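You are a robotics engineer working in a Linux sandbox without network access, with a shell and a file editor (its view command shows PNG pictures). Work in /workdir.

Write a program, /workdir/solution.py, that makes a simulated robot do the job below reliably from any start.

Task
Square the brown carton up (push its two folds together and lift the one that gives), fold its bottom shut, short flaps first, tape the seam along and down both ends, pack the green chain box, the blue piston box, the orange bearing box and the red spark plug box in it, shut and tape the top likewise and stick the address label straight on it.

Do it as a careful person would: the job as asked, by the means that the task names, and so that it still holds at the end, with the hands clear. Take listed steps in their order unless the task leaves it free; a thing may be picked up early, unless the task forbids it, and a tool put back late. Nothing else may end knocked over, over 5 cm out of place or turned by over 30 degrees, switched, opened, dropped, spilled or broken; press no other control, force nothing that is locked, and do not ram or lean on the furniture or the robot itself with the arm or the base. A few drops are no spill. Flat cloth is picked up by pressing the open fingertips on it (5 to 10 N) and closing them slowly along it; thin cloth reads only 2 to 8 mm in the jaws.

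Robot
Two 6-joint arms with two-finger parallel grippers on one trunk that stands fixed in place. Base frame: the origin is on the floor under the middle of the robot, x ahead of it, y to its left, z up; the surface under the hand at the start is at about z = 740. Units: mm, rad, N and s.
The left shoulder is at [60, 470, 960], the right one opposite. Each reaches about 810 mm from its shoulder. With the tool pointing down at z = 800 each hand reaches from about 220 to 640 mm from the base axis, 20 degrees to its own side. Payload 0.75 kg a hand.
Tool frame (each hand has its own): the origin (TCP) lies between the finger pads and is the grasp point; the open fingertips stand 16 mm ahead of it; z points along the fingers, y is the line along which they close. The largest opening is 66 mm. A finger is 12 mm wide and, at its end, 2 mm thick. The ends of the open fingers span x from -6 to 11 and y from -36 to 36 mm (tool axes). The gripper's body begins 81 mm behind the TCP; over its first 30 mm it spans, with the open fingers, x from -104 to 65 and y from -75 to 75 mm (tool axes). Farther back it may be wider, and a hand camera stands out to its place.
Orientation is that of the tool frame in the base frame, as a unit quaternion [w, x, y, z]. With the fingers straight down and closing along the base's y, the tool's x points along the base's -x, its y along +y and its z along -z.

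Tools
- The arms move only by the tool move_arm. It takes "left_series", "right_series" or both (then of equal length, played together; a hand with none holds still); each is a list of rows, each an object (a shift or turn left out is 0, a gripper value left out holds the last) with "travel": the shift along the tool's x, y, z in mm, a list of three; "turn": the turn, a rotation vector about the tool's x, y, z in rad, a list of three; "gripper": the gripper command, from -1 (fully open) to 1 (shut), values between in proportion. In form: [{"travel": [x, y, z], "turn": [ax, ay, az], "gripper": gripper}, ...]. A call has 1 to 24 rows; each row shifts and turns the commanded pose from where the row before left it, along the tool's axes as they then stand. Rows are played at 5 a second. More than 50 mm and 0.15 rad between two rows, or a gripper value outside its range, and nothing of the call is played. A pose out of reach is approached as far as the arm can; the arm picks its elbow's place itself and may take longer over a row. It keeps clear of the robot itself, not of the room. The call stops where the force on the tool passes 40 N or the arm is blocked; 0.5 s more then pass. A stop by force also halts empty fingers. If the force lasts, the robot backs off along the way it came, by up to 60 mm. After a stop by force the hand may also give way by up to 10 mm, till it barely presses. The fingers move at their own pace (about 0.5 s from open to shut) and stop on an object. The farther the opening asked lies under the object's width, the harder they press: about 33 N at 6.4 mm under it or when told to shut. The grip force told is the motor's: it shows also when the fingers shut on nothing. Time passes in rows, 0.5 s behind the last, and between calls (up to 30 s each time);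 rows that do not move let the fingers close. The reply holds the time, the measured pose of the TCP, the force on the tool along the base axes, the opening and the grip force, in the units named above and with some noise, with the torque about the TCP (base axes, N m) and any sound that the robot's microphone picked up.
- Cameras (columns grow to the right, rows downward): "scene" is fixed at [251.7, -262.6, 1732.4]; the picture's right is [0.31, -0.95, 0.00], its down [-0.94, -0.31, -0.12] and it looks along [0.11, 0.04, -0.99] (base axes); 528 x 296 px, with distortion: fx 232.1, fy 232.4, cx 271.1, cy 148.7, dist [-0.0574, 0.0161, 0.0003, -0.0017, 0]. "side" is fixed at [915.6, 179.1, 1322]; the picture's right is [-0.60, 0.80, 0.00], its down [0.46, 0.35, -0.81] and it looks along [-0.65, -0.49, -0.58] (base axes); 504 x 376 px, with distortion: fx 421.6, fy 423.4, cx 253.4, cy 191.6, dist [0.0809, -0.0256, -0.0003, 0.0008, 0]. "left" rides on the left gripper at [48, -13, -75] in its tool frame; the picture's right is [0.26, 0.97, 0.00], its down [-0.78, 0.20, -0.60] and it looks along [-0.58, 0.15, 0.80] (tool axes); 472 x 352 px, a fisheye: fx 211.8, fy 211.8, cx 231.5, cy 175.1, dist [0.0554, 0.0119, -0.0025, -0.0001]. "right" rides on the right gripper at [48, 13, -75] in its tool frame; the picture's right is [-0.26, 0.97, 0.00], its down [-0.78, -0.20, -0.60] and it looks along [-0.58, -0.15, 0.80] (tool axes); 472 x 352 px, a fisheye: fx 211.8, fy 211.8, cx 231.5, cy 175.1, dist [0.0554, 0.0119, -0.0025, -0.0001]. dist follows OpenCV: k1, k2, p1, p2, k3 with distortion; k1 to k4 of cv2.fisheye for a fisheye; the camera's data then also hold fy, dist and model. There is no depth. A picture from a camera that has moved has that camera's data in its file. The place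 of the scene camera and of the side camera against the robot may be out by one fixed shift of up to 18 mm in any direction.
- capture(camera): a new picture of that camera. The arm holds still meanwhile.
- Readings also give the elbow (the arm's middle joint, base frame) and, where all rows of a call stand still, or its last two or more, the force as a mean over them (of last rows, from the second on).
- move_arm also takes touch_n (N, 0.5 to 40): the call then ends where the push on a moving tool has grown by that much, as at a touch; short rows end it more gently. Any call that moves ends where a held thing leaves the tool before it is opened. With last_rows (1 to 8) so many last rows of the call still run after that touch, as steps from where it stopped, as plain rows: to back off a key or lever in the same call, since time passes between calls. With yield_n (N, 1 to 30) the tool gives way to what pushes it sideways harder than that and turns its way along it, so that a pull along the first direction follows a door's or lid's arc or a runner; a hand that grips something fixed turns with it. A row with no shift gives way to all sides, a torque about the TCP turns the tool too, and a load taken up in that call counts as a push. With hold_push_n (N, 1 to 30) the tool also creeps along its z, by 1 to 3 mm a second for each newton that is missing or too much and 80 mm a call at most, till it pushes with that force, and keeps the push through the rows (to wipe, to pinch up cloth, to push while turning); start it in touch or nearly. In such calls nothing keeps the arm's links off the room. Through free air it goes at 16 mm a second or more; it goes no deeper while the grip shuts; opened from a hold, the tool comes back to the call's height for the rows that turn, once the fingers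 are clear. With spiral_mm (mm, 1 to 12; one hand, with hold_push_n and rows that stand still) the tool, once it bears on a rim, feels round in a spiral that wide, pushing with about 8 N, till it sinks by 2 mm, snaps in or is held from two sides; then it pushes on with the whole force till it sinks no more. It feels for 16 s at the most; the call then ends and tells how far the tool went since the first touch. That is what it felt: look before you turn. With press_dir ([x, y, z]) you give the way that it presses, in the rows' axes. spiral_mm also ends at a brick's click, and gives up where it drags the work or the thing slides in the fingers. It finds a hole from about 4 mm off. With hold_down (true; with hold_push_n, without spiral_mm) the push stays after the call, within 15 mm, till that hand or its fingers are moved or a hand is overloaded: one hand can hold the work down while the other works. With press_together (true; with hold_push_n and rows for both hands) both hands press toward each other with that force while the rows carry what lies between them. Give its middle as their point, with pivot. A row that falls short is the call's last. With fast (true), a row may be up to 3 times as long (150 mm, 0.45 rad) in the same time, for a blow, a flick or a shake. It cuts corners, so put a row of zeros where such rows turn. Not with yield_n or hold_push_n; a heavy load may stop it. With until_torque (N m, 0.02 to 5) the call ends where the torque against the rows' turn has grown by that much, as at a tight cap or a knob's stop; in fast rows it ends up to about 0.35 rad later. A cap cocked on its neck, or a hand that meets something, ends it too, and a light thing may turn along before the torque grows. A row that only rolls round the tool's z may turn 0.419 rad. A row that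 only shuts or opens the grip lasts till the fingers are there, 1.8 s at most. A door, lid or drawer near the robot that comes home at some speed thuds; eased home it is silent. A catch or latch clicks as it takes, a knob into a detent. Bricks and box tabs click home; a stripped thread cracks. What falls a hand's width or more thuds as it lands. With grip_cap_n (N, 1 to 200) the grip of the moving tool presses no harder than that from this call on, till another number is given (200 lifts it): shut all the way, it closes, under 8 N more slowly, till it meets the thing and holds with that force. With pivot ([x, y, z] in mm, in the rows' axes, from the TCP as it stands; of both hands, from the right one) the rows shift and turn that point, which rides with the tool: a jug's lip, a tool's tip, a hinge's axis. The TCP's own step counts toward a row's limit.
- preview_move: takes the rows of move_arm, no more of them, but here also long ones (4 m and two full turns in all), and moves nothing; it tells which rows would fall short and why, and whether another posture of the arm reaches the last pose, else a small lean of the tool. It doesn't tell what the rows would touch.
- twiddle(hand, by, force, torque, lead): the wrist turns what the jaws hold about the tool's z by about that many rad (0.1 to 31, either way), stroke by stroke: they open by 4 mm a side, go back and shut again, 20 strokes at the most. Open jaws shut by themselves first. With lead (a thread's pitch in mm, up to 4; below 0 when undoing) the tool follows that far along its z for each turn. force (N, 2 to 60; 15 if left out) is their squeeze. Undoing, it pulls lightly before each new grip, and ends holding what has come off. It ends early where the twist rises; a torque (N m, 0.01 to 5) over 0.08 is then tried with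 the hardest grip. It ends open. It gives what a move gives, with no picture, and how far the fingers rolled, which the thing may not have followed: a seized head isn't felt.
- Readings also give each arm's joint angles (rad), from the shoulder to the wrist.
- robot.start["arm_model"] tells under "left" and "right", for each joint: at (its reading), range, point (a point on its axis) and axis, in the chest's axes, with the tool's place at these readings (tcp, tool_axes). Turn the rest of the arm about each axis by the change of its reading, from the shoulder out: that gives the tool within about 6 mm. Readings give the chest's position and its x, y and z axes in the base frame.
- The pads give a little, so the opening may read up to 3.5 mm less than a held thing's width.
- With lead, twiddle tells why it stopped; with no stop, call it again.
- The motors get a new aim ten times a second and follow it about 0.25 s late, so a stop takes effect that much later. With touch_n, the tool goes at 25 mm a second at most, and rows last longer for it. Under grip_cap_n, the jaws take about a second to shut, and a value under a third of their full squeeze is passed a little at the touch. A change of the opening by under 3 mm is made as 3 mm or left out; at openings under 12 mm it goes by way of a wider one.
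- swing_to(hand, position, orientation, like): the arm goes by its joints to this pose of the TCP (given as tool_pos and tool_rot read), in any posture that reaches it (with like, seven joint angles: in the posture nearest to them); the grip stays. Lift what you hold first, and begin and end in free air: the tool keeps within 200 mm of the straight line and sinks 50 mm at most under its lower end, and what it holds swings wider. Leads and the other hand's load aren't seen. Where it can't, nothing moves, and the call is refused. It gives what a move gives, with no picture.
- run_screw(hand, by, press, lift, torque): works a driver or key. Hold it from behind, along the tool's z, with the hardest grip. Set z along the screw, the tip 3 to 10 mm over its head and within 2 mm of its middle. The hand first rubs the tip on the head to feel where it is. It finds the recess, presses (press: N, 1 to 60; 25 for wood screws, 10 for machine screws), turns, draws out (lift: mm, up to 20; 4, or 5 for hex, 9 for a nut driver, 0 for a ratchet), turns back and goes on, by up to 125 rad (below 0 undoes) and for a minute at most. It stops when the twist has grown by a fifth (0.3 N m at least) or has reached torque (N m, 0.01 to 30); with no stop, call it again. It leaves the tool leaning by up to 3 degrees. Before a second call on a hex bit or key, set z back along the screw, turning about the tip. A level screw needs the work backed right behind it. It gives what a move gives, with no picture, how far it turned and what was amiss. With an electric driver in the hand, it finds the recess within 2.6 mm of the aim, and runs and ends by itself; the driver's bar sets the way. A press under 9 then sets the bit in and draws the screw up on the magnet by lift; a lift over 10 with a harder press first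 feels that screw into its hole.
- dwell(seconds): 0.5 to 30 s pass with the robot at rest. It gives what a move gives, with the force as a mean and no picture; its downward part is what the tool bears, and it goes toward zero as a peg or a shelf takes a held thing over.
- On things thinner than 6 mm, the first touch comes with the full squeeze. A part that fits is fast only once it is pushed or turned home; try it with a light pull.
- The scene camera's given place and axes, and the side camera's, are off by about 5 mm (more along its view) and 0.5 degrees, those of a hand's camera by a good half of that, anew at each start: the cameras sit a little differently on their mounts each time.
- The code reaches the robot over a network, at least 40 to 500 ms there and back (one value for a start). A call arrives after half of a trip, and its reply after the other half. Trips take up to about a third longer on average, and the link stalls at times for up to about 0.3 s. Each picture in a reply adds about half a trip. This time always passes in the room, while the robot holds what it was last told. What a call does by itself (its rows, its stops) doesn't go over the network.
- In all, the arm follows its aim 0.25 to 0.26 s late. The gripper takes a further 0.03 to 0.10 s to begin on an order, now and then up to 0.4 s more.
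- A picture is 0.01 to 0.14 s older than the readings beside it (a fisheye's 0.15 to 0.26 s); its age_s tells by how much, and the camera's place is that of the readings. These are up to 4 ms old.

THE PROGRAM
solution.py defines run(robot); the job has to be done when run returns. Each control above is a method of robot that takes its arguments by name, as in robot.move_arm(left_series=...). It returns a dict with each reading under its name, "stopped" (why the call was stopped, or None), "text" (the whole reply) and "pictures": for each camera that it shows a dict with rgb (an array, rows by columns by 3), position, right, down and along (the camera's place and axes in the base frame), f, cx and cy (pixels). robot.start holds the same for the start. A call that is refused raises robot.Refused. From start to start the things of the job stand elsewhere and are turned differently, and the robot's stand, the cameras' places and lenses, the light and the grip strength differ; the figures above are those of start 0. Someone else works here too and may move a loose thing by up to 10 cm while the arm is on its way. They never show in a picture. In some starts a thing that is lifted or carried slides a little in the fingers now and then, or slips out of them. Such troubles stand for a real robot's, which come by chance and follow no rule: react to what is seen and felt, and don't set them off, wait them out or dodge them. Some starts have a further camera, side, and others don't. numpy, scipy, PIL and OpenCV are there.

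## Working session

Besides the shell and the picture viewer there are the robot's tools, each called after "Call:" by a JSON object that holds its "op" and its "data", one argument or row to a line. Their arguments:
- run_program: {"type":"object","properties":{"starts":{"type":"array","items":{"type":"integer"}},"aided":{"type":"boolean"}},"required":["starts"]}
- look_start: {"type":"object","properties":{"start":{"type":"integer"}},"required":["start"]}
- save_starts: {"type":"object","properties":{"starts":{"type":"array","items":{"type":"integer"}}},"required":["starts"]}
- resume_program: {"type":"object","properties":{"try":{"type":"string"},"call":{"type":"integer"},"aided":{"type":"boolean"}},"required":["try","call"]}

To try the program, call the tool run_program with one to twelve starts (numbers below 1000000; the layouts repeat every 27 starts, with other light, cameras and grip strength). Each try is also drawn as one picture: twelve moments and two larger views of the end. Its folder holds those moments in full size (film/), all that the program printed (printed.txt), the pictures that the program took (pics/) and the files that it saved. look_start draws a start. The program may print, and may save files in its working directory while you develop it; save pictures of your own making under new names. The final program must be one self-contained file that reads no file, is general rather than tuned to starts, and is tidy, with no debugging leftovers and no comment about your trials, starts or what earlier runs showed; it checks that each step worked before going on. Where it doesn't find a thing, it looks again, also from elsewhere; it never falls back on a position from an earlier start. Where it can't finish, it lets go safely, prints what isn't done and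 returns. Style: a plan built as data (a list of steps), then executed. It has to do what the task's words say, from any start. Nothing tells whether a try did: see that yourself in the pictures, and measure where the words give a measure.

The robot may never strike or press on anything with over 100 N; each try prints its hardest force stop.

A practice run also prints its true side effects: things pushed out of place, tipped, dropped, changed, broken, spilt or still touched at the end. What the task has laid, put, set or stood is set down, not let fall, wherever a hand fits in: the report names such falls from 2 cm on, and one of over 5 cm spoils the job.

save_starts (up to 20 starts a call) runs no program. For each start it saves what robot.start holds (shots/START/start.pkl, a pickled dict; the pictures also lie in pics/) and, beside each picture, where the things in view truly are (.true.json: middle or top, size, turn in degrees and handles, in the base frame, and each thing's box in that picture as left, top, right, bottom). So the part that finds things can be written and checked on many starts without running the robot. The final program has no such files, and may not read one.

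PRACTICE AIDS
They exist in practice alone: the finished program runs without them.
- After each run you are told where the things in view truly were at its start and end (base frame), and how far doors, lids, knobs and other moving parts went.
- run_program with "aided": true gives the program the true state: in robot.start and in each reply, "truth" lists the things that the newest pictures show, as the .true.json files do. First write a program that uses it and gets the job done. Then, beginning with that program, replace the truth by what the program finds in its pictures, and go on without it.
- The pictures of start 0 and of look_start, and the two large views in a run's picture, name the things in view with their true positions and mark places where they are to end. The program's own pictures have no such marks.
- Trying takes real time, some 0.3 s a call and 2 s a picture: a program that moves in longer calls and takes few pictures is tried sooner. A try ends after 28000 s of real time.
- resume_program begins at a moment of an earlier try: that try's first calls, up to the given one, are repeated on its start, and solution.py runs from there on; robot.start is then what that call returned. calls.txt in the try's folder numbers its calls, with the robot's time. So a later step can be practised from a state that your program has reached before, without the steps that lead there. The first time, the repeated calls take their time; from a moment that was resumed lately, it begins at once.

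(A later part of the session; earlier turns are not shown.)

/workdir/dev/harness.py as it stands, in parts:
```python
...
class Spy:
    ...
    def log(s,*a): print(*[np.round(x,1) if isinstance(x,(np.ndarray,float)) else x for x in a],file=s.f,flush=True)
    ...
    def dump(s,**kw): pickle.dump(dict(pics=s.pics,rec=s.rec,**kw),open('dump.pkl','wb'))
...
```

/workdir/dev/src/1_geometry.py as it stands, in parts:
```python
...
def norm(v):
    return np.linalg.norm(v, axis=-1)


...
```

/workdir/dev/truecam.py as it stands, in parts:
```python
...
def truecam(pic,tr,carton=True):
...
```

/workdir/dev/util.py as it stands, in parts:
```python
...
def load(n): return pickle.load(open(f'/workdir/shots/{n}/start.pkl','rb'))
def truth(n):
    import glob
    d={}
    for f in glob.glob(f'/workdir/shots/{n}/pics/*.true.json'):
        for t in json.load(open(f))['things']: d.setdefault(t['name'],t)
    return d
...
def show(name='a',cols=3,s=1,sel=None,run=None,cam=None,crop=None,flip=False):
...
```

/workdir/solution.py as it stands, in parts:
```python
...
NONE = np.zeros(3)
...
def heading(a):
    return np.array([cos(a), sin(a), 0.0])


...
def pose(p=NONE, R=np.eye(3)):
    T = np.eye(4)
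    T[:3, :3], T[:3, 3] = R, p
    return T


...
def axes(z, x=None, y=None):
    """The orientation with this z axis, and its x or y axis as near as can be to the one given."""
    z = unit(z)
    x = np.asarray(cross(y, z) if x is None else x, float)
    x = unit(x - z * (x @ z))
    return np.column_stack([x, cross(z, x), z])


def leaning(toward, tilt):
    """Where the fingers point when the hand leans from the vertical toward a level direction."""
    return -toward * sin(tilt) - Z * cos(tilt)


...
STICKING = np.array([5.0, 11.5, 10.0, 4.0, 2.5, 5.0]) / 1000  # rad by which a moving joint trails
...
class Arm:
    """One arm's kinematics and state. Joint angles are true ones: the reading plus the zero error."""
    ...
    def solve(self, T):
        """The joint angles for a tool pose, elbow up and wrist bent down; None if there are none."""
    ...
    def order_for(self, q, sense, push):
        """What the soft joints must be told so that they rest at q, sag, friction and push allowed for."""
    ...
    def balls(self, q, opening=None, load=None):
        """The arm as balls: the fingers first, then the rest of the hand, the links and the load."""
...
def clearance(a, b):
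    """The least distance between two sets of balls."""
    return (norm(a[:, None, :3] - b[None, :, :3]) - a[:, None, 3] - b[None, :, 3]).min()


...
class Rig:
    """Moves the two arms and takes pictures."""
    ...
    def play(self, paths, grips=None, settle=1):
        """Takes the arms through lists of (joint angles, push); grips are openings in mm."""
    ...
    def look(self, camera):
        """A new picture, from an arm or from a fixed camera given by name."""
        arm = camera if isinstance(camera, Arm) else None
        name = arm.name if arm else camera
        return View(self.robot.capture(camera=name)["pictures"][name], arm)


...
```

```bash
cd /workdir/dev; cat > survey_test.py <<'E'
def overlook(x,y,z,toward,tilt):
    return pose((x,y,z),axes(leaning(heading(toward),-tilt),x=-heading(toward)))
SURVEY=[((380,300,1000,0,-20),(380,-420,1010,0,-20)),
        ((400,130,980,50,-15),(420,-300,980,-60,-15)),
        ((320,20,980,-55,0),(330,-450,960,20,15)),
        ((300,150,990,-20,-15),(300,-230,990,20,-15)),
        ((350,330,970,-70,10),(320,-60,970,55,0)),
        ((460,200,990,-130,-5),(460,-220,990,130,-5))]
def run(robot):
    spy=Spy(robot); rig=spy.rig=Rig(spy)
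    try:
        for pair in SURVEY:
            Q={a:a.solve(overlook(*e)) for a,e in zip(rig.arms,pair)}
            n=2+int(max(np.abs(q-a.aim).max() for a,q in Q.items())/0.13)
            rig.play({a:[(a.aim+(q-a.aim)*k,NONE) for k in np.arange(1,n+1)/n] for a,q in Q.items()},settle=2)
            for a in rig.arms: rig.look(a)
            if pair is SURVEY[0] or pair is SURVEY[4]: rig.look('scene')
    except Exception: spy.log(traceback.format_exc())
    spy.dump(start=robot.start)
E
cat src/*.py harness.py survey_test.py > ../solution.py; cd ..; python3 -c "
import sys; sys.path.insert(0,'dev')
from solution import *; import util
np.set_printoptions(suppress=True,precision=2,linewidth=200)
st=util.load(0); A=Arm('left',st),Arm('right',st); Qs=[]
for pair in SURVEY:
    Q=[]
    for a,e in zip(A,pair):
        T=overlook(*e); q=a.solve(T); print(a.name,T[:3,3].round(),T[:3,2],q); Q.append(q)
    Qs.append(Q)
def chk(P,Q):
    B=[[a.balls(p+(q-p)*k) for a,p,q in zip(A,P,Q)] for k in np.linspace(0,1,15)]
    return np.array([min(clearance(*b) for b in B),min((x[:,2]-x[:,3]).min() for b in B for x in b),max((x[:,0]+x[:,3]).max() for b in B for x in b),max(np.abs(p-q).max() for p,q in zip(P,Q))])
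for P,Q in zip(Qs,Qs[1:]): print(chk(P,Q))
print(np.min([chk([Arm(h,util.load(n)).aim for h in ('left','right')],Qs[0]) for n in range(27)],0))
"
```

```text
left [ 380.  300. 1000.] [-0.34 -0.   -0.94] [0.41 0.23 1.5  0.14 1.72 0.41]
right [ 380. -420. 1010.] [-0.34 -0.   -0.94] [0.13 0.12 1.62 0.04 1.74 0.13]
left [400. 130. 980.] [-0.17 -0.2  -0.97] [0.68 0.44 1.25 0.26 1.47 1.52]
right [ 420. -300.  980.] [-0.13  0.22 -0.97] [0.31 0.18 1.62 0.26 1.39 1.31]
left [320.  20. 980.] [-0.  0. -1.] [ 1.05  0.6   0.94 -0.    1.59  0.09]
right [ 330. -450.  960.] [ 0.24  0.09 -0.97] [ 0.01 -0.39  2.33  0.11  0.96 -0.39]
left [300. 150. 990.] [-0.24  0.09 -0.97] [0.86 0.31 1.41 0.13 1.65 0.51]
right [ 300. -230.  990.] [-0.24 -0.09 -0.97] [0.73 0.12 1.68 0.1  1.59 0.37]
left [350. 330. 970.] [ 0.06 -0.16 -0.98] [ 0.37 -0.15  2.05  0.15  1.12 -0.91]
right [320. -60. 970.] [-0. -0. -1.] [1.01 0.46 1.22 0.   1.46 0.05]
left [460. 200. 990.] [ 0.06  0.07 -1.  ] [ 0.63  0.44  1.19 -0.09  1.51 -1.63]
right [ 460. -220.  990.] [ 0.06 -0.07 -1.  ] [ 0.6   0.39  1.26 -0.09  1.48 -1.67]
[346.48 965.15 523.85   1.18]
[318.1  943.86 506.94   1.7 ]
[209.78 943.86 444.45   0.76]
[209.78 954.14 438.76   1.42]
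[194.76 954.14 526.17   1.71]
[ 71.11 952.91 518.78   0.54]
```

Call:
{"op": "run_program", "data": {
  "starts": [27,29,30,31,34,37,47,49],
  "aided": true
}}

```text
start 27: the program ran to its end; ended at 21 s after 20 calls; force stops 0; side effects: none; picture: runs/048_start27/film.png
truly, at the start (base frame, mm): brown carton middle [280.0, -274.0, 742.0], turned -72.0 degrees; green chain box middle [245.0, -29.0, 751.0], turned -61.0 degrees; brown carton inside top [237.0, -288.0, 813.0], turned -72.0 degrees; blue piston box middle [466.0, -80.0, 761.0], turned 96.0 degrees; orange bearing box middle [401.0, -2.0, 750.0], turned -92.0 degrees; red spark plug box middle [345.0, 84.0, 752.0], turned 143.0 degrees; address label middle [507.0, 70.0, 815.0], turned -85.0 degrees; white linen tray middle [335.0, 360.0, 760.0], turned -90.0 degrees; orange sock tray middle [590.0, 410.0, 760.0], turned -90.0 degrees; brown carton back wall middle [323.0, -407.0, 751.0], turned to 178.0 degrees (shut 90.0, open 0.0); brown carton back bottom flap middle [240.0, -434.0, 751.0], turned to 0.0 degrees (shut 90.0, open 0.0); brown carton back top flap middle [405.0, -381.0, 751.0], turned to 0.0 degrees (shut 90.0, open 0.0); brown carton left wall middle [270.0, -246.0, 748.0], turned to 2.0 degrees (shut 90.0, open 0.0); brown carton front bottom flap middle [197.0, -301.0, 742.0], turned to 0.0 degrees (shut 90.0, open 0.0); brown carton left bottom flap middle [192.0, -271.0, 748.0], turned to 0.0 degrees (shut 90.0, open 0.0); brown carton front top flap middle [362.0, -248.0, 742.0], turned to 0.0 degrees (shut 90.0, open 0.0)
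truly, at the end (base frame, mm): brown carton middle [280.0, -274.0, 742.0], turned -72.0 degrees; green chain box middle [245.0, -29.0, 751.0], turned -61.0 degrees; brown carton inside top [237.0, -288.0, 813.0], turned -72.0 degrees; blue piston box middle [466.0, -80.0, 761.0], turned 96.0 degrees; orange bearing box middle [401.0, -2.0, 750.0], turned -92.0 degrees; red spark plug box middle [345.0, 84.0, 752.0], turned 143.0 degrees; address label middle [507.0, 70.0, 815.0], turned -85.0 degrees; label feeder middle [533.0, 72.0, 777.0], turned -85.0 degrees; brown carton left top flap middle [349.0, -220.0, 748.0], turned to 0.0 degrees (shut 90.0, open 0.0); brown carton front top flap middle [362.0, -248.0, 742.0], turned to 0.0 degrees (shut 90.0, open 0.0); brown carton back top flap middle [405.0, -381.0, 751.0], turned to 0.0 degrees (shut 90.0, open 0.0); brown carton left wall middle [270.0, -246.0, 748.0], turned to 2.0 degrees (shut 90.0, open 0.0); leaflet middle [742.0, -246.0, 873.0], turned -92.0 degrees; white linen tray middle [335.0, 360.0, 760.0], turned -90.0 degrees; brown carton back wall middle [323.0, -407.0, 751.0], turned to 178.0 degrees (shut 90.0, open 0.0); orange sock tray middle [590.0, 410.0, 760.0], turned -90.0 degrees
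truly, parts that move: brown carton back wall turns from 90 (shut) to 0 (open) degrees: 178 at the start, 178 to 178 on the way, 178 at the end; brown carton back bottom flap turns from 90 (shut) to 0 (open) degrees: 0 at the start, 0 to 0 on the way, 0 at the end; brown carton back top flap turns from 90 (shut) to 0 (open) degrees: 0 at the start, 0 to 0 on the way, 0 at the end; brown carton left wall turns from 90 (shut) to 0 (open) degrees: 2 at the start, 2 to 2 on the way, 2 at the end; brown carton front bottom flap turns from 90 (shut) to 0 (open) degrees: 0 at the start, 0 to 0 on the way, 0 at the end; brown carton left bottom flap turns from 90 (shut) to 0 (open) degrees: 0 at the start, 0 to 0 on the way, 0 at the end; brown carton front top flap turns from 90 (shut) to 0 (open) degrees: 0 at the start, 0 to 0 on the way, 0 at the end; brown carton left top flap turns from 90 (shut) to 0 (open) degrees: 0 at the start, 0 to 0 on the way, 0 at the end

start 29: the program ran to its end; ended at 22 s after 20 calls; force stops 0; side effects: none; picture: runs/048_start29/film.png
truly, at the start (base frame, mm): brown carton middle [409.0, -61.0, 742.0], turned -75.0 degrees; green chain box middle [248.0, 106.0, 751.0], turned -104.0 degrees; brown carton inside top [366.0, -72.0, 813.0], turned -75.0 degrees; blue piston box middle [352.0, 106.0, 761.0], turned 114.0 degrees; orange bearing box middle [366.0, 209.0, 750.0], turned 121.0 degrees; red spark plug box middle [285.0, 255.0, 752.0], turned -58.0 degrees; address label middle [481.0, 237.0, 815.0], turned -98.0 degrees; brown carton front bottom flap middle [326.0, -83.0, 742.0], turned to 0.0 degrees (shut 90.0, open 0.0); brown carton left bottom flap middle [322.0, -53.0, 748.0], turned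 to 0.0 degrees (shut 90.0, open 0.0); brown carton back bottom flap middle [361.0, -218.0, 751.0], turned to 0.0 degrees (shut 90.0, open 0.0); brown carton left wall middle [402.0, -32.0, 748.0], turned to 2.0 degrees (shut 90.0, open 0.0); label feeder middle [507.0, 234.0, 777.0], turned -98.0 degrees; brown carton back wall middle [445.0, -196.0, 751.0], turned to 178.0 degrees (shut 90.0, open 0.0); brown carton left top flap middle [481.0, -11.0, 748.0], turned to 0.0 degrees (shut 90.0, open 0.0); brown carton front top flap middle [493.0, -39.0, 742.0], turned to 0.0 degrees (shut 90.0, open 0.0); brown carton back top flap middle [528.0, -174.0, 751.0], turned to 0.0 degrees (shut 90.0, open 0.0)
truly, at the end (base frame, mm): brown carton middle [409.0, -61.0, 742.0], turned -75.0 degrees; green chain box middle [248.0, 106.0, 751.0], turned -104.0 degrees; brown carton inside top [366.0, -72.0, 813.0], turned -75.0 degrees; blue piston box middle [352.0, 106.0, 761.0], turned 114.0 degrees; orange bearing box middle [366.0, 209.0, 750.0], turned 121.0 degrees; red spark plug box middle [285.0, 255.0, 752.0], turned -58.0 degrees; address label middle [481.0, 237.0, 815.0], turned -98.0 degrees; label feeder middle [507.0, 234.0, 777.0], turned -98.0 degrees; brown carton back wall middle [445.0, -196.0, 751.0], turned to 178.0 degrees (shut 90.0, open 0.0); brown carton back top flap middle [528.0, -174.0, 751.0], turned to 0.0 degrees (shut 90.0, open 0.0); brown carton back bottom flap middle [361.0, -218.0, 751.0], turned to 0.0 degrees (shut 90.0, open 0.0); leaflet middle [674.0, -69.0, 873.0], turned -86.0 degrees; red tape gun middle [433.0, -440.0, 769.0], turned 4.0 degrees; brown carton front top flap middle [493.0, -39.0, 742.0], turned to 0.0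 degrees (shut 90.0, open 0.0); brown carton left wall middle [402.0, -32.0, 748.0], turned to 2.0 degrees (shut 90.0, open 0.0); brown carton front bottom flap middle [326.0, -83.0, 742.0], turned to 0.0 degrees (shut 90.0, open 0.0)
truly, parts that move: brown carton front bottom flap turns from 90 (shut) to 0 (open) degrees: 0 at the start, 0 to 0 on the way, 0 at the end; brown carton left bottom flap turns from 90 (shut) to 0 (open) degrees: 0 at the start, 0 to 0 on the way, 0 at the end; brown carton back bottom flap turns from 90 (shut) to 0 (open) degrees: 0 at the start, 0 to 0 on the way, 0 at the end; brown carton left wall turns from 90 (shut) to 0 (open) degrees: 2 at the start, 2 to 2 on the way, 2 at the end; brown carton back wall turns from 90 (shut) to 0 (open) degrees: 178 at the start, 178 to 178 on the way, 178 at the end; brown carton left top flap turns from 90 (shut) to 0 (open) degrees: 0 at the start, 0 to 0 on the way, 0 at the end; brown carton front top flap turns from 90 (shut) to 0 (open) degrees: 0 at the start, 0 to 0 on the way, 0 at the end; brown carton back top flap turns from 90 (shut) to 0 (open) degrees: 0 at the start, 0 to 0 on the way, 0 at the end

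start 30: the program ran to its end; ended at 23 s after 20 calls; force stops 0; side effects: none; picture: runs/048_start30/film.png
truly, at the start (base frame, mm): brown carton middle [539.0, -138.0, 742.0], turned -88.0 degrees; green chain box middle [390.0, 91.0, 751.0], turned 84.0 degrees; brown carton inside top [494.0, -139.0, 813.0], turned -88.0 degrees; blue piston box middle [445.0, 259.0, 761.0], turned 11.0 degrees; orange bearing box middle [556.0, 40.0, 750.0], turned -14.0 degrees; red spark plug box middle [515.0, 151.0, 752.0], turned 22.0 degrees; address label middle [633.0, 219.0, 815.0], turned -64.0 degrees; brown carton left bottom flap middle [456.0, -110.0, 748.0], turned to 0.0 degrees (shut 90.0, open 0.0); brown carton front bottom flap middle [453.0, -141.0, 742.0], turned to 0.0 degrees (shut 90.0, open 0.0); brown carton left wall middle [538.0, -108.0, 748.0], turned to 2.0 degrees (shut 90.0, open 0.0); brown carton back bottom flap middle [457.0, -281.0, 751.0], turned to 0.0 degrees (shut 90.0, open 0.0); brown carton back wall middle [543.0, -278.0, 751.0], turned to 178.0 degrees (shut 90.0, open 0.0); brown carton left top flap middle [620.0, -106.0, 748.0], turned to 0.0 degrees (shut 90.0, open 0.0); brown carton front top flap middle [625.0, -136.0, 742.0], turned to 0.0 degrees (shut 90.0, open 0.0); brown carton back top flap middle [629.0, -275.0, 751.0], turned to 0.0 degrees (shut 90.0, open 0.0); label feeder middle [657.0, 230.0, 777.0], turned -64.0 degrees
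truly, at the end (base frame, mm): brown carton middle [539.0, -138.0, 742.0], turned -88.0 degrees; green chain box middle [390.0, 91.0, 751.0], turned 84.0 degrees; brown carton inside top [494.0, -139.0, 813.0], turned -88.0 degrees; blue piston box middle [445.0, 259.0, 761.0], turned 11.0 degrees; orange bearing box middle [556.0, 40.0, 750.0], turned -14.0 degrees; red spark plug box middle [515.0, 151.0, 752.0], turned 22.0 degrees; address label middle [633.0, 219.0, 815.0], turned -64.0 degrees; brown carton back bottom flap middle [457.0, -281.0, 751.0], turned to 0.0 degrees (shut 90.0, open 0.0); brown carton back wall middle [543.0, -278.0, 751.0], turned to 178.0 degrees (shut 90.0, open 0.0); brown carton front bottom flap middle [453.0, -141.0, 742.0], turned to 0.0 degrees (shut 90.0, open 0.0); brown carton left bottom flap middle [456.0, -110.0, 748.0], turned to 0.0 degrees (shut 90.0, open 0.0); brown carton left wall middle [538.0, -108.0, 748.0], turned to 2.0 degrees (shut 90.0, open 0.0); label feeder middle [657.0, 230.0, 777.0], turned -64.0 degrees; brown carton back top flap middle [629.0, -275.0, 751.0], turned to 0.0 degrees (shut 90.0, open 0.0); brown carton front top flap middle [625.0, -136.0, 742.0], turned to 0.0 degrees (shut 90.0, open 0.0); brown carton left top flap middle [620.0, -106.0, 748.0], turned to 0.0 degrees (shut 90.0, open 0.0)
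truly, parts that move: brown carton left bottom flap turns from 90 (shut) to 0 (open) degrees: 0 at the start, 0 to 0 on the way, 0 at the end; brown carton front bottom flap turns from 90 (shut) to 0 (open) degrees: 0 at the start, 0 to 0 on the way, 0 at the end; brown carton left wall turns from 90 (shut) to 0 (open) degrees: 2 at the start, 2 to 2 on the way, 2 at the end; brown carton back bottom flap turns from 90 (shut) to 0 (open) degrees: 0 at the start, 0 to 0 on the way, 0 at the end; brown carton back wall turns from 90 (shut) to 0 (open) degrees: 178 at the start, 178 to 178 on the way, 178 at the end; brown carton left top flap turns from 90 (shut) to 0 (open) degrees: 0 at the start, 0 to 0 on the way, 0 at the end; brown carton front top flap turns from 90 (shut) to 0 (open) degrees: 0 at the start, 0 to 0 on the way, 0 at the end; brown carton back top flap turns from 90 (shut) to 0 (open) degrees: 0 at the start, 0 to 0 on the way, 0 at the end

start 31: the program ran to its end; ended at 21 s after 20 calls; force stops 0; side effects: none; picture: runs/048_start31/film.png
truly, at the start (base frame, mm): brown carton middle [347.0, -107.0, 742.0], turned 1.0 degrees; green chain box middle [344.0, 140.0, 751.0], turned 165.0 degrees; brown carton inside top [349.0, -152.0, 813.0], turned 1.0 degrees; blue piston box middle [469.0, 92.0, 761.0], turned 14.0 degrees; orange bearing box middle [475.0, 178.0, 750.0], turned -49.0 degrees; red spark plug box middle [280.0, 237.0, 752.0], turned 172.0 degrees; address label middle [594.0, 176.0, 815.0], turned -82.0 degrees; brown carton left wall middle [317.0, -108.0, 748.0], turned to 2.0 degrees (shut 90.0, open 0.0); brown carton left top flap middle [315.0, -25.0, 748.0], turned to 0.0 degrees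 (shut 90.0, open 0.0); brown carton left bottom flap middle [319.0, -190.0, 748.0], turned to 0.0 degrees (shut 90.0, open 0.0); brown carton front top flap middle [345.0, -21.0, 742.0], turned to 0.0 degrees (shut 90.0, open 0.0); brown carton front bottom flap middle [349.0, -193.0, 742.0], turned to 0.0 degrees (shut 90.0, open 0.0); brown carton back wall middle [487.0, -104.0, 751.0], turned to 178.0 degrees (shut 90.0, open 0.0); brown carton back top flap middle [485.0, -18.0, 751.0], turned to 0.0 degrees (shut 90.0, open 0.0); brown carton back bottom flap middle [489.0, -190.0, 751.0], turned to 0.0 degrees (shut 90.0, open 0.0); label feeder middle [620.0, 180.0, 777.0], turned -82.0 degrees
truly, at the end (base frame, mm): green chain box middle [344.0, 140.0, 751.0], turned 165.0 degrees; brown carton inside top [349.0, -152.0, 813.0], turned 1.0 degrees; blue piston box middle [469.0, 92.0, 761.0], turned 14.0 degrees; orange bearing box middle [475.0, 178.0, 750.0], turned -49.0 degrees; red spark plug box middle [280.0, 237.0, 752.0], turned 172.0 degrees; address label middle [594.0, 176.0, 815.0], turned -82.0 degrees; brown carton back bottom flap middle [489.0, -190.0, 751.0], turned to 0.0 degrees (shut 90.0, open 0.0); brown carton back wall middle [487.0, -104.0, 751.0], turned to 178.0 degrees (shut 90.0, open 0.0); label feeder middle [620.0, 180.0, 777.0], turned -82.0 degrees; brown carton front bottom flap middle [349.0, -193.0, 742.0], turned to 0.0 degrees (shut 90.0, open 0.0); brown carton left bottom flap middle [319.0, -190.0, 748.0], turned to 0.0 degrees (shut 90.0, open 0.0); brown carton left wall middle [317.0, -108.0, 748.0], turned to 2.0 degrees (shut 90.0, open 0.0); leaflet middle [726.0, -195.0, 873.0], turned -86.0 degrees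; brown carton back top flap middle [485.0, -18.0, 751.0], turned to 0.0 degrees (shut 90.0, open 0.0); brown carton front top flap middle [345.0, -21.0, 742.0], turned to 0.0 degrees (shut 90.0, open 0.0); brown carton left top flap middle [315.0, -25.0, 748.0], turned to 0.0 degrees (shut 90.0, open 0.0)
truly, parts that move: brown carton left wall turns from 90 (shut) to 0 (open) degrees: 2 at the start, 2 to 2 on the way, 2 at the end; brown carton left top flap turns from 90 (shut) to 0 (open) degrees: 0 at the start, 0 to 0 on the way, 0 at the end; brown carton left bottom flap turns from 90 (shut) to 0 (open) degrees: 0 at the start, 0 to 0 on the way, 0 at the end; brown carton front top flap turns from 90 (shut) to 0 (open) degrees: 0 at the start, 0 to 0 on the way, 0 at the end; brown carton front bottom flap turns from 90 (shut) to 0 (open) degrees: 0 at the start, 0 to 0 on the way, 0 at the end; brown carton back wall turns from 90 (shut) to 0 (open) degrees: 178 at the start, 178 to 178 on the way, 178 at the end; brown carton back top flap turns from 90 (shut) to 0 (open) degrees: 0 at the start, 0 to 0 on the way, 0 at the end; brown carton back bottom flap turns from 90 (shut) to 0 (open) degrees: 0 at the start, 0 to 0 on the way, 0 at the end

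start 34: the program ran to its end; ended at 22 s after 20 calls; force stops 0; side effects: none; picture: runs/048_start34/film.png
truly, at the start (base frame, mm): brown carton middle [353.0, -1.0, 742.0], turned -95.0 degrees; green chain box middle [433.0, 190.0, 751.0], turned 147.0 degrees; brown carton inside top [309.0, 3.0, 813.0], turned -95.0 degrees; blue piston box middle [555.0, 126.0, 761.0], turned 178.0 degrees; orange bearing box middle [551.0, -33.0, 750.0], turned 180.0 degrees; red spark plug box middle [296.0, 289.0, 752.0], turned -4.0 degrees; address label middle [571.0, 251.0, 815.0], turned -86.0 degrees; brown carton back wall middle [341.0, -141.0, 751.0], turned to 178.0 degrees (shut 90.0, open 0.0); brown carton left wall middle [356.0, 29.0, 748.0], turned to 2.0 degrees (shut 90.0, open 0.0); brown carton back bottom flap middle [255.0, -133.0, 751.0], turned to 0.0 degrees (shut 90.0, open 0.0); brown carton back top flap middle [426.0, -148.0, 751.0], turned to 0.0 degrees (shut 90.0, open 0.0); brown carton front bottom flap middle [267.0, 6.0, 742.0], turned to 0.0 degrees (shut 90.0, open 0.0); brown carton left bottom flap middle [274.0, 36.0, 748.0], turned to 0.0 degrees (shut 90.0, open 0.0); brown carton front top flap middle [439.0, -9.0, 742.0], turned to 0.0 degrees (shut 90.0, open 0.0); brown carton left top flap middle [438.0, 21.0, 748.0], turned to 0.0 degrees (shut 90.0, open 0.0); label feeder middle [597.0, 253.0, 777.0], turned -86.0 degrees
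truly, at the end (base frame, mm): brown carton middle [353.0, -1.0, 742.0], turned -95.0 degrees; green chain box middle [433.0, 190.0, 751.0], turned 147.0 degrees; brown carton inside top [309.0, 3.0, 813.0], turned -95.0 degrees; blue piston box middle [555.0, 126.0, 761.0], turned 178.0 degrees; orange bearing box middle [551.0, -33.0, 750.0], turned 180.0 degrees; red spark plug box middle [296.0, 289.0, 752.0], turned -4.0 degrees; address label middle [571.0, 251.0, 815.0], turned -86.0 degrees; brown carton back top flap middle [426.0, -148.0, 751.0], turned to 0.0 degrees (shut 90.0, open 0.0); label feeder middle [597.0, 253.0, 777.0], turned -86.0 degrees; brown carton back wall middle [341.0, -141.0, 751.0], turned to 178.0 degrees (shut 90.0, open 0.0); brown carton left top flap middle [438.0, 21.0, 748.0], turned to 0.0 degrees (shut 90.0, open 0.0); brown carton left wall middle [356.0, 29.0, 748.0], turned to 2.0 degrees (shut 90.0, open 0.0); brown carton front top flap middle [439.0, -9.0, 742.0], turned to 0.0 degrees (shut 90.0, open 0.0); brown carton back bottom flap middle [255.0, -133.0, 751.0], turned to 0.0 degrees (shut 90.0, open 0.0); red tape gun middle [454.0, -476.0, 769.0], turned 16.0 degrees; brown carton left bottom flap middle [274.0, 36.0, 748.0], turned to 0.0 degrees (shut 90.0, open 0.0)
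truly, parts that move: brown carton back wall turns from 90 (shut) to 0 (open) degrees: 178 at the start, 178 to 178 on the way, 178 at the end; brown carton left wall turns from 90 (shut) to 0 (open) degrees: 2 at the start, 2 to 2 on the way, 2 at the end; brown carton back bottom flap turns from 90 (shut) to 0 (open) degrees: 0 at the start, 0 to 0 on the way, 0 at the end; brown carton back top flap turns from 90 (shut) to 0 (open) degrees: 0 at the start, 0 to 0 on the way, 0 at the end; brown carton front bottom flap turns from 90 (shut) to 0 (open) degrees: 0 at the start, 0 to 0 on the way, 0 at the end; brown carton left bottom flap turns from 90 (shut) to 0 (open) degrees: 0 at the start, 0 to 0 on the way, 0 at the end; brown carton front top flap turns from 90 (shut) to 0 (open) degrees: 0 at the start, 0 to 0 on the way, 0 at the end; brown carton left top flap turns from 90 (shut) to 0 (open) degrees: 0 at the start, 0 to 0 on the way, 0 at the end

start 37: the program ran to its end; ended at 24 s after 20 calls; force stops 0; side effects: none; picture: runs/048_start37/film.png
truly, at the start (base frame, mm): brown carton middle [476.0, -172.0, 742.0], turned -59.0 degrees; green chain box middle [421.0, 34.0, 751.0], turned 19.0 degrees; brown carton inside top [438.0, -195.0, 813.0], turned -59.0 degrees; blue piston box middle [419.0, 136.0, 761.0], turned 33.0 degrees; orange bearing box middle [416.0, 222.0, 750.0], turned -107.0 degrees; red spark plug box middle [576.0, 35.0, 752.0], turned 40.0 degrees; address label middle [570.0, 171.0, 815.0], turned -76.0 degrees; brown carton left bottom flap middle [390.0, -188.0, 748.0], turned to 0.0 degrees (shut 90.0, open 0.0); brown carton front bottom flap middle [402.0, -216.0, 742.0], turned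 to 0.0 degrees (shut 90.0, open 0.0); brown carton left wall middle [460.0, -146.0, 748.0], turned to 2.0 degrees (shut 90.0, open 0.0); brown carton back bottom flap middle [474.0, -336.0, 751.0], turned to 0.0 degrees (shut 90.0, open 0.0); label feeder middle [595.0, 178.0, 777.0], turned -76.0 degrees; brown carton back wall middle [548.0, -292.0, 751.0], turned to 178.0 degrees (shut 90.0, open 0.0); brown carton left top flap middle [531.0, -103.0, 748.0], turned to 0.0 degrees (shut 90.0, open 0.0); brown carton front top flap middle [550.0, -127.0, 742.0], turned to 0.0 degrees (shut 90.0, open 0.0); brown carton back top flap middle [622.0, -247.0, 751.0], turned to 0.0 degrees (shut 90.0, open 0.0)
truly, at the end (base frame, mm): brown carton middle [476.0, -172.0, 742.0], turned -59.0 degrees; green chain box middle [421.0, 34.0, 751.0], turned 19.0 degrees; brown carton inside top [438.0, -195.0, 813.0], turned -59.0 degrees; blue piston box middle [419.0, 136.0, 761.0], turned 33.0 degrees; orange bearing box middle [416.0, 222.0, 750.0], turned -107.0 degrees; red spark plug box middle [576.0, 35.0, 752.0], turned 40.0 degrees; address label middle [570.0, 171.0, 815.0], turned -76.0 degrees; brown carton left wall middle [460.0, -146.0, 748.0], turned to 2.0 degrees (shut 90.0, open 0.0); brown carton left bottom flap middle [390.0, -188.0, 748.0], turned to 0.0 degrees (shut 90.0, open 0.0); brown carton front bottom flap middle [402.0, -216.0, 742.0], turned to 0.0 degrees (shut 90.0, open 0.0); label feeder middle [595.0, 178.0, 777.0], turned -76.0 degrees; brown carton back wall middle [548.0, -292.0, 751.0], turned to 178.0 degrees (shut 90.0, open 0.0); brown carton back bottom flap middle [474.0, -336.0, 751.0], turned to 0.0 degrees (shut 90.0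, open 0.0); brown carton left top flap middle [531.0, -103.0, 748.0], turned to 0.0 degrees (shut 90.0, open 0.0); brown carton front top flap middle [550.0, -127.0, 742.0], turned to 0.0 degrees (shut 90.0, open 0.0); brown carton back top flap middle [622.0, -247.0, 751.0], turned to 0.0 degrees (shut 90.0, open 0.0)
truly, parts that move: brown carton left bottom flap turns from 90 (shut) to 0 (open) degrees: 0 at the start, 0 to 0 on the way, 0 at the end; brown carton front bottom flap turns from 90 (shut) to 0 (open) degrees: 0 at the start, 0 to 0 on the way, 0 at the end; brown carton left wall turns from 90 (shut) to 0 (open) degrees: 2 at the start, 2 to 2 on the way, 2 at the end; brown carton back bottom flap turns from 90 (shut) to 0 (open) degrees: 0 at the start, 0 to 0 on the way, 0 at the end; brown carton back wall turns from 90 (shut) to 0 (open) degrees: 178 at the start, 178 to 178 on the way, 178 at the end; brown carton left top flap turns from 90 (shut) to 0 (open) degrees: 0 at the start, 0 to 0 on the way, 0 at the end; brown carton front top flap turns from 90 (shut) to 0 (open) degrees: 0 at the start, 0 to 0 on the way, 0 at the end; brown carton back top flap turns from 90 (shut) to 0 (open) degrees: 0 at the start, 0 to 0 on the way, 0 at the end

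start 47: the program ran to its end; ended at 20 s after 20 calls; force stops 0; side effects: none; picture: runs/048_start47/film.png
truly, at the start (base frame, mm): brown carton middle [525.0, -177.0, 742.0], turned -94.0 degrees; green chain box middle [430.0, 156.0, 751.0], turned 2.0 degrees; brown carton inside top [480.0, -174.0, 813.0], turned -94.0 degrees; blue piston box middle [492.0, 70.0, 761.0], turned 114.0 degrees; orange bearing box middle [518.0, 161.0, 750.0], turned 171.0 degrees; red spark plug box middle [372.0, 45.0, 752.0], turned 121.0 degrees; address label middle [654.0, 87.0, 815.0], turned -63.0 degrees; brown carton back bottom flap middle [429.0, -311.0, 751.0], turned to 0.0 degrees (shut 90.0, open 0.0); brown carton front bottom flap middle [438.0, -171.0, 742.0], turned to 0.0 degrees (shut 90.0, open 0.0); brown carton left bottom flap middle [444.0, -141.0, 748.0], turned to 0.0 degrees (shut 90.0, open 0.0); brown carton back wall middle [515.0, -316.0, 751.0], turned to 178.0 degrees (shut 90.0, open 0.0); brown carton left wall middle [527.0, -147.0, 748.0], turned to 2.0 degrees (shut 90.0, open 0.0); brown carton back top flap middle [602.0, -322.0, 751.0], turned to 0.0 degrees (shut 90.0, open 0.0); brown carton front top flap middle [611.0, -182.0, 742.0], turned to 0.0 degrees (shut 90.0, open 0.0); brown carton left top flap middle [609.0, -152.0, 748.0], turned to 0.0 degrees (shut 90.0, open 0.0); white linen tray middle [485.0, 410.0, 760.0], turned -90.0 degrees
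truly, at the end (base frame, mm): brown carton middle [525.0, -177.0, 742.0], turned -94.0 degrees; green chain box middle [430.0, 156.0, 751.0], turned 2.0 degrees; brown carton inside top [480.0, -174.0, 813.0], turned -94.0 degrees; blue piston box middle [492.0, 70.0, 761.0], turned 114.0 degrees; orange bearing box middle [518.0, 161.0, 750.0], turned 171.0 degrees; red spark plug box middle [372.0, 45.0, 752.0], turned 121.0 degrees; address label middle [654.0, 87.0, 815.0], turned -63.0 degrees; brown carton front bottom flap middle [438.0, -171.0, 742.0], turned to 0.0 degrees (shut 90.0, open 0.0); brown carton left bottom flap middle [444.0, -141.0, 748.0], turned to 0.0 degrees (shut 90.0, open 0.0); brown carton back bottom flap middle [429.0, -311.0, 751.0], turned to 0.0 degrees (shut 90.0, open 0.0); brown carton left wall middle [527.0, -147.0, 748.0], turned to 2.0 degrees (shut 90.0, open 0.0); brown carton back wall middle [515.0, -316.0, 751.0], turned to 178.0 degrees (shut 90.0, open 0.0); brown carton left top flap middle [609.0, -152.0, 748.0], turned to 0.0 degrees (shut 90.0, open 0.0); brown carton front top flap middle [611.0, -182.0, 742.0], turned to 0.0 degrees (shut 90.0, open 0.0); brown carton back top flap middle [602.0, -322.0, 751.0], turned to 0.0 degrees (shut 90.0, open 0.0); label feeder middle [678.0, 98.0, 777.0], turned -63.0 degrees
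truly, parts that move: brown carton back bottom flap turns from 90 (shut) to 0 (open) degrees: 0 at the start, 0 to 0 on the way, 0 at the end; brown carton front bottom flap turns from 90 (shut) to 0 (open) degrees: 0 at the start, 0 to 0 on the way, 0 at the end; brown carton left bottom flap turns from 90 (shut) to 0 (open) degrees: 0 at the start, 0 to 0 on the way, 0 at the end; brown carton back wall turns from 90 (shut) to 0 (open) degrees: 178 at the start, 178 to 178 on the way, 178 at the end; brown carton left wall turns from 90 (shut) to 0 (open) degrees: 2 at the start, 2 to 2 on the way, 2 at the end; brown carton back top flap turns from 90 (shut) to 0 (open) degrees: 0 at the start, 0 to 0 on the way, 0 at the end; brown carton front top flap turns from 90 (shut) to 0 (open) degrees: 0 at the start, 0 to 0 on the way, 0 at the end; brown carton left top flap turns from 90 (shut) to 0 (open) degrees: 0 at the start, 0 to 0 on the way, 0 at the end

start 49: the program ran to its end; ended at 27 s after 20 calls; force stops 0; side effects: none; picture: runs/048_start49/film.png
truly, at the start (base frame, mm): green chain box middle [348.0, 48.0, 751.0], turned 160.0 degrees; brown carton inside top [488.0, -204.0, 813.0], turned -93.0 degrees; blue piston box middle [324.0, -121.0, 761.0], turned -46.0 degrees; orange bearing box middle [466.0, 146.0, 750.0], turned 2.0 degrees; red spark plug box middle [289.0, 148.0, 752.0], turned 94.0 degrees; address label middle [604.0, 87.0, 815.0], turned -101.0 degrees; brown carton left bottom flap middle [452.0, -172.0, 748.0], turned to 0.0 degrees (shut 90.0, open 0.0); brown carton front bottom flap middle [446.0, -202.0, 742.0], turned to 0.0 degrees (shut 90.0, open 0.0); brown carton back bottom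 flap middle [439.0, -341.0, 751.0], turned to 0.0 degrees (shut 90.0, open 0.0); brown carton left wall middle [534.0, -176.0, 748.0], turned to 2.0 degrees (shut 90.0, open 0.0); brown carton back wall middle [525.0, -346.0, 751.0], turned to 178.0 degrees (shut 90.0, open 0.0); brown carton left top flap middle [616.0, -181.0, 748.0], turned to 0.0 degrees (shut 90.0, open 0.0); brown carton front top flap middle [619.0, -211.0, 742.0], turned to 0.0 degrees (shut 90.0, open 0.0); label feeder middle [629.0, 82.0, 777.0], turned -101.0 degrees; brown carton back top flap middle [611.0, -351.0, 751.0], turned to 0.0 degrees (shut 90.0, open 0.0); white linen tray middle [385.0, 410.0, 760.0], turned -90.0 degrees
truly, at the end (base frame, mm): green chain box middle [348.0, 48.0, 751.0], turned 160.0 degrees; brown carton inside top [488.0, -204.0, 813.0], turned -93.0 degrees; blue piston box middle [324.0, -121.0, 761.0], turned -46.0 degrees; orange bearing box middle [466.0, 146.0, 750.0], turned 2.0 degrees; red spark plug box middle [289.0, 148.0, 752.0], turned 94.0 degrees; address label middle [604.0, 87.0, 815.0], turned -101.0 degrees; brown carton left bottom flap middle [452.0, -172.0, 748.0], turned to 0.0 degrees (shut 90.0, open 0.0); brown carton front bottom flap middle [446.0, -202.0, 742.0], turned to 0.0 degrees (shut 90.0, open 0.0); brown carton left wall middle [534.0, -176.0, 748.0], turned to 2.0 degrees (shut 90.0, open 0.0); brown carton back bottom flap middle [439.0, -341.0, 751.0], turned to 0.0 degrees (shut 90.0, open 0.0); brown carton back wall middle [525.0, -346.0, 751.0], turned to 178.0 degrees (shut 90.0, open 0.0); brown carton left top flap middle [616.0, -181.0, 748.0], turned to 0.0 degrees (shut 90.0, open 0.0); brown carton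 front top flap middle [619.0, -211.0, 742.0], turned to 0.0 degrees (shut 90.0, open 0.0); label feeder middle [629.0, 82.0, 777.0], turned -101.0 degrees; brown carton back top flap middle [611.0, -351.0, 751.0], turned to 0.0 degrees (shut 90.0, open 0.0); white linen tray middle [385.0, 410.0, 760.0], turned -90.0 degrees
truly, parts that move: brown carton left bottom flap turns from 90 (shut) to 0 (open) degrees: 0 at the start, 0 to 0 on the way, 0 at the end; brown carton front bottom flap turns from 90 (shut) to 0 (open) degrees: 0 at the start, 0 to 0 on the way, 0 at the end; brown carton back bottom flap turns from 90 (shut) to 0 (open) degrees: 0 at the start, 0 to 0 on the way, 0 at the end; brown carton left wall turns from 90 (shut) to 0 (open) degrees: 2 at the start, 2 to 2 on the way, 2 at the end; brown carton back wall turns from 90 (shut) to 0 (open) degrees: 178 at the start, 178 to 178 on the way, 178 at the end; brown carton left top flap turns from 90 (shut) to 0 (open) degrees: 0 at the start, 0 to 0 on the way, 0 at the end; brown carton front top flap turns from 90 (shut) to 0 (open) degrees: 0 at the start, 0 to 0 on the way, 0 at the end; brown carton back top flap turns from 90 (shut) to 0 (open) degrees: 0 at the start, 0 to 0 on the way, 0 at the end
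```

```bash
cd /workdir/dev; cat ../runs/048_start30/log.txt; python3 -c "
from util import *
show(run='../runs/048_start30',cam=['left','right'],cols=4,s=0.85)
import glob
for r in sorted(glob.glob('../runs/048*')):
    tr={}
    for p in dump(r)['pics']: tr.update(p['truth'])
    print(r[-2:],{k:v for k,v in tr['leaflet'].items() if k in('centre','size','yaw','tilt')},tr['white linen tray']['centre'],tr['white linen tray']['size'])
print([k for k in tr if 'carton' not in k]); print(tr['label feeder'])
"
```

```text
#1 3s L [376 299 989] e[ 1 -1  5] w66.0 R [ 374 -417  999] e[0 3 4] w66.0
#5 7s L [399 124 975] e[ 2 -2 11] w66.0 R [ 417 -295  969] e[-1  1  4] w66.0
#8 11s L [321  18 976] e[ 1 -2 12] w66.0 R [ 335 -448  949] e[1 1 4] w66.0
#11 14s L [296 151 983] e[-1  0  8] w66.0 R [ 298 -231  983] e[1 0 9] w66.0
#14 18s L [353 325 960] e[ 2 -2  6] w66.0 R [323 -56 966] e[ 3  3 12] w66.0
#18 23s L [463 199 984] e[ 2 -1 10] w66.0 R [ 462 -224  982] e[ 1 -3  8] w66.0
27 {'centre': [742.0, -246.0, 873.0], 'size': [420.0, 193.0, 265.0], 'yaw': -92.0, 'tilt': 0} [335.0, 360.0, 760.0] [340.0, 220.0, 40.0]
29 {'centre': [674.0, -69.0, 873.0], 'size': [420.0, 193.0, 265.0], 'yaw': -86.0, 'tilt': 0} [335.0, 510.0, 760.0] [340.0, 220.0, 40.0]Traceback (most recent call last):
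  File "<string>", line 8, in <module>
    print(r[-2:],{k:v for k,v in tr['leaflet'].items() if k in('centre','size','yaw','tilt')},tr['white linen tray']['centre'],tr['white linen tray']['size'])
                                 ~~^^^^^^^^^^^
KeyError: 'leaflet'
```

View /workdir/v/a.png

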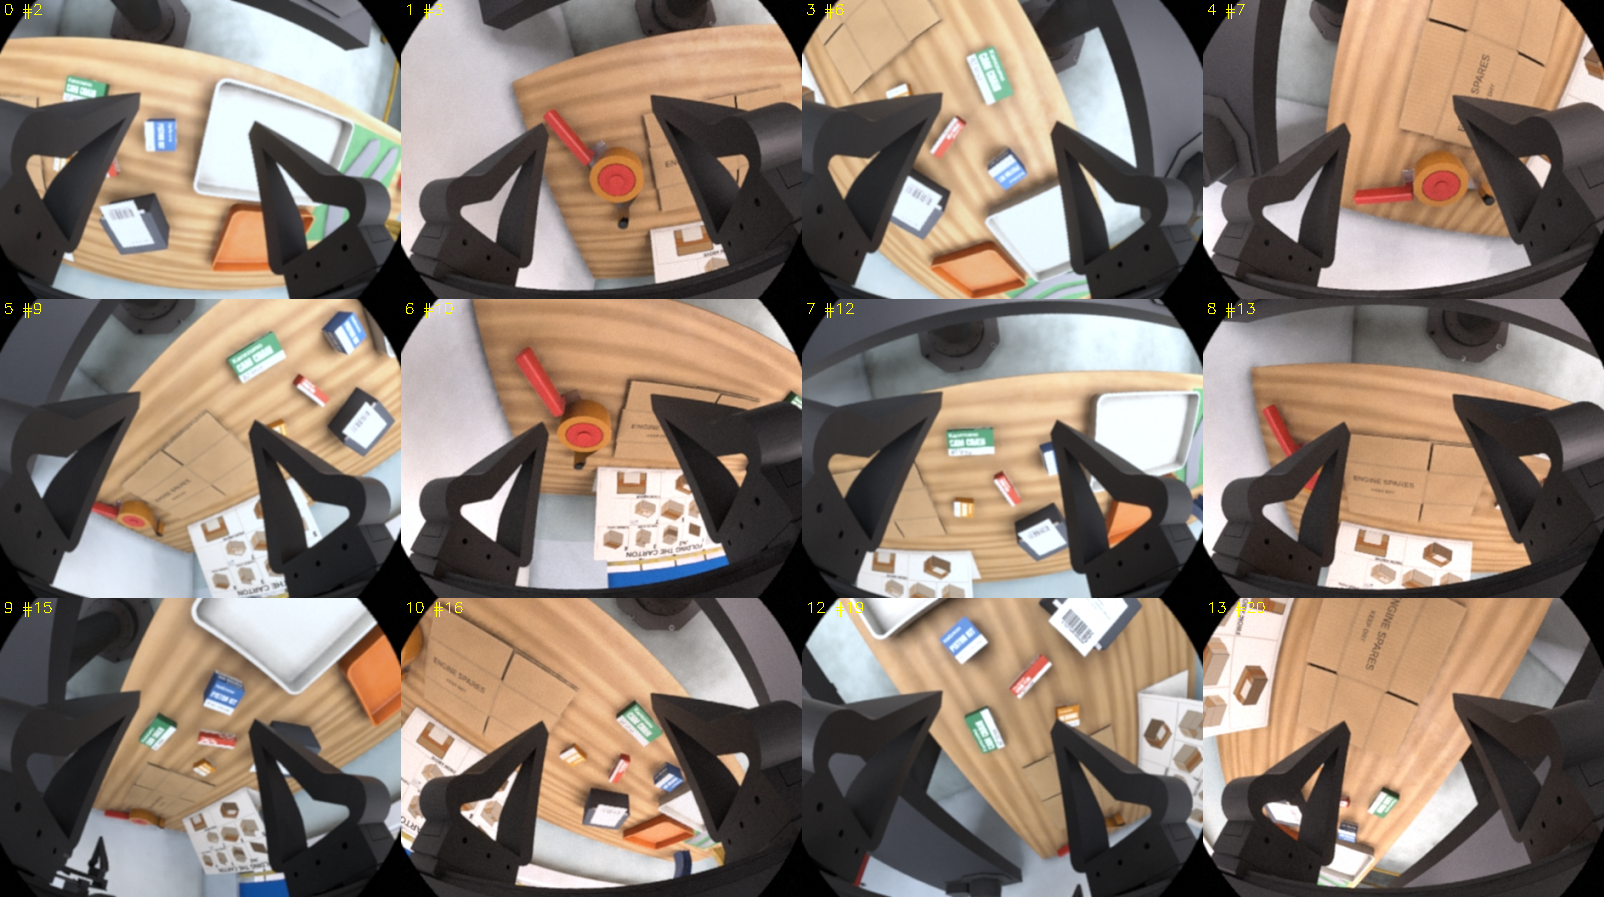

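```bash
cd /workdir/dev; cat > t1.py <<'E'
import sys; sys.path.insert(0,'/workdir')
import util,glob
from solution import *
np.set_printoptions(suppress=True,precision=1,linewidth=200)
for r in sorted(glob.glob('../runs/048*')):
    d=util.dump(r)
    for h in ('left','right'):
        a=Arm(h,d['start']); R=[x for x in d['rec'] if x[0]==h]
        lag=np.array([x[1]-x[2] for x in R])*1000; sg=np.array([x[3] for x in R]); sag=np.array([a.order_for(x[5],np.zeros(6),NONE)-x[5] for x in R])*1000
        o=[]
        for j in range(6):
            A=np.c_[sg[:,j]*STICKING[j]*1000,sag[:,j]]; 
            c=np.linalg.lstsq(np.r_[A,np.eye(2)*.5],np.r_[lag[:,j],.5,.5],rcond=None)[0]; o.append('%.2f/%.2f(%.1f)'%(*c,np.std(A@c-lag[:,j])))
        print(r[-2:],h[0],*o)
print(sag.mean(0))
E
python3 t1.py
```

```text
27 l 0.63/1.00(2.9) 0.95/0.63(3.7) 0.83/0.75(5.9) -1.16/19.79(6.9) 1.56/-1.49(3.7) 1.44/1.00(4.1)
27 r 0.95/1.00(2.3) 0.97/0.80(3.0) 0.48/-0.72(4.6) -0.76/2.13(2.6) -0.48/-1.38(2.7) 1.14/1.00(3.3)
29 l 0.52/1.00(2.1) 0.71/0.12(3.8) 0.93/0.48(3.3) 0.51/-4.55(2.9) 1.43/0.38(0.9) 1.17/1.00(4.1)
29 r 0.35/1.00(1.4) 1.11/0.35(3.3) 0.73/0.48(4.9) 0.83/-19.85(7.2) 0.54/-1.25(4.7) 0.08/1.00(5.4)
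30 l 0.76/1.00(2.3) 0.63/0.24(1.1) 0.44/-0.04(1.7) 0.75/-9.13(2.8) 0.42/1.42(3.0) 0.87/1.00(4.3)
30 r 0.41/1.00(1.8) 0.86/0.22(3.0) 0.17/0.20(2.9) -0.06/-12.94(6.7) 0.61/0.09(3.1) 0.81/1.00(2.5)
31 l 0.89/1.00(2.4) 0.74/0.22(2.2) 0.70/0.17(4.9) 1.05/-10.07(2.7) 0.30/5.87(2.4) 0.80/1.00(3.3)
31 r 0.28/1.00(2.6) 0.95/0.25(4.5) 0.36/0.49(9.7) 0.04/-15.40(6.6) 2.12/0.59(7.8) 0.61/1.00(5.3)
34 l 0.69/1.00(1.7) 0.58/0.38(4.8) 0.01/-0.30(5.4) -0.14/0.04(3.0) -0.65/-1.72(4.7) 0.54/1.00(3.3)
34 r 0.95/1.00(3.8) 1.02/0.38(3.5) 0.54/0.42(3.2) 0.77/-21.95(7.2) 1.29/-0.86(1.8) 0.75/1.00(9.2)
37 l 0.26/1.00(1.8) 0.82/0.10(3.1) 0.66/0.44(3.2) 0.58/-9.12(2.9) 0.07/2.90(1.3) 0.67/1.00(3.1)
37 r 0.51/1.00(2.5) 0.86/0.35(4.3) 0.55/0.26(6.0) -0.11/-9.02(5.5) 0.59/1.73(4.5) 0.31/1.00(2.6)
47 l 0.62/1.00(1.9) 0.45/0.14(1.7) -0.06/0.29(1.7) 0.50/-9.19(3.5) 0.58/3.04(3.2) 0.64/1.00(5.2)
47 r 0.58/1.00(3.0) 0.69/0.21(4.1) 0.48/0.22(3.3) -0.23/-7.90(5.3) 0.17/0.68(2.5) 1.08/1.00(4.8)
49 l 0.66/1.00(1.0) 0.74/0.11(2.3) 0.51/0.49(4.5) 0.52/-8.09(2.0) 0.65/4.36(4.0) 0.60/1.00(3.8)
49 r 0.28/1.00(2.7) 0.92/0.39(5.3) 0.68/-0.23(7.1) -0.03/-13.96(7.7) 1.68/-2.63(2.2) 0.11/1.00(7.4)
[  0.  -17.4  -8.8   0.4  -0.1  -0. ]
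```

```bash
cd /workdir/dev; cat > ref.py <<'E'
"""reference calibration from true object poses"""
import sys,glob
from truecam import *
C={}
for run in sorted(glob.glob('../runs/048*')):
    d=dump(run); n=int(run.split('start')[1]); tr=truth(n%27)
    for p in d['pics']: tr.update(p['truth'])
    for hand in SIDE:
        E=[]
        for p in d['pics']:
            if p['cam']==hand:
                Tc,S,m,e=truecam(p['pic'],tr); E.append((p['q'][hand],Tc,m,Cam(p['pic']).T))
        M=inv(fk(hand,E[0][0]))@E[0][3]
        def err(A,B): return np.r_[A[:3,3]-B[:3,3],250*rv(A[:3,:3]@B[:3,:3].T)]/2.5
        def res(x):
            r=[err(fk(hand,q+x[:6])@M@pose(x[6:9],Rot.from_rotvec(x[9:12]).as_matrix()),Tt)*min(1,m/300) for q,Tt,m,_ in E]
            return np.r_[np.ravel(r),x[:6]/0.04,x[6:9]/2,x[9:]/0.005]
        s=least_squares(res,np.zeros(12),loss='cauchy'); x=s.x; C[n,hand]=x
        print(n,hand,np.degrees(x[:6]).round(1),x[6:9].round(1),[e[2] for e in E][:0],np.linalg.norm(s.fun[:36].reshape(6,6),axis=1).round(0))
pickle.dump(C,open('ref.pkl','wb'))
E
time python3 ref.py
```

```text
27 right [-0.9  0.6  0.   1.4  0.  -0.1] [1.  5.8 0.1] [] [5. 6. 5. 3. 1. 2.]
27 left [ 1.9  0.6 -1.  -4.7  0.5 -0.1] [-1.1  1.3  6.6] [] [1. 1. 1. 1. 1. 1.]
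29 right [-0.3  1.4 -0.7 -0.2  1.   0.2] [ 0.2 -0.1 -0.3] [] [ 7. 13. 12.  6.  2.  1.]
29 left [-0.4  0.1 -0.3  1.1  0.4 -1.1] [-2.3  0.3 -0.2] [] [1. 1. 2. 2. 1. 1.]
30 right [ 1.3  0.7 -1.9 -3.7  1.   2.2] [ 1.3 -0.4 -0.6] [] [9. 3. 6. 2. 2. 1.]
30 left [ 0.1  1.  -1.7 -0.   1.  -1.7] [ 0.1  4.5 -0. ] [] [1. 0. 2. 1. 5. 1.]
31 right [ 1.1  0.9 -0.8 -2.7 -0.6  0.9] [ 0.6 -0.1 -0.3] [] [6. 5. 5. 7. 3. 1.]
31 left [ 0.  -1.7 -0.5  0.3  1.8 -1.5] [-0.5  1.4 18.5] [] [3. 1. 3. 1. 3. 5.]
34 right [-0.8 -0.   0.7  2.2 -2.3 -0.7] [2.2 0.1 0.3] [] [ 6.  4. 24.  4.  1.  5.]
34 left [-0.3  0.6 -0.6 -0.1  0.8  1.6] [ 0.3  6.6 -0.4] [] [1. 1. 2. 1. 2. 2.]
37 right [ 0.8 -0.8  0.4 -1.7 -1.   0.3] [ 0.9 -0.3 -0.3] [] [ 3.  8. 14.  1.  3.  1.]
37 left [ 0.4  0.1 -0.3 -1.4  0.   0. ] [ 0.4 -0.4 -0.4] [] [1. 1. 1. 2. 1. 1.]
47 right [ 0.9 -0.2  0.7 -1.1 -2.1  4.8] [0.8 0.5 0.6] [] [8. 3. 2. 1. 1. 2.]
47 left [-0.8  0.3  0.6  2.4 -0.4 -1.3] [-0.5  5.   0.8] [] [4. 2. 1. 1. 1. 1.]
49 right [ 0.6  0.5 -0.6 -1.5  0.2 -4.5] [-0.7 -0.9 -0.5] [] [5. 3. 8. 2. 2. 0.]
49 left [-0.9  0.6 -1.7  2.5  2.7 -2.7] [ 2.6 -0.4 -0.5] [] [6. 2. 2. 1. 1. 1.]
real	1m35.106s
user	1m34.846s
sys	0m0.460s
```

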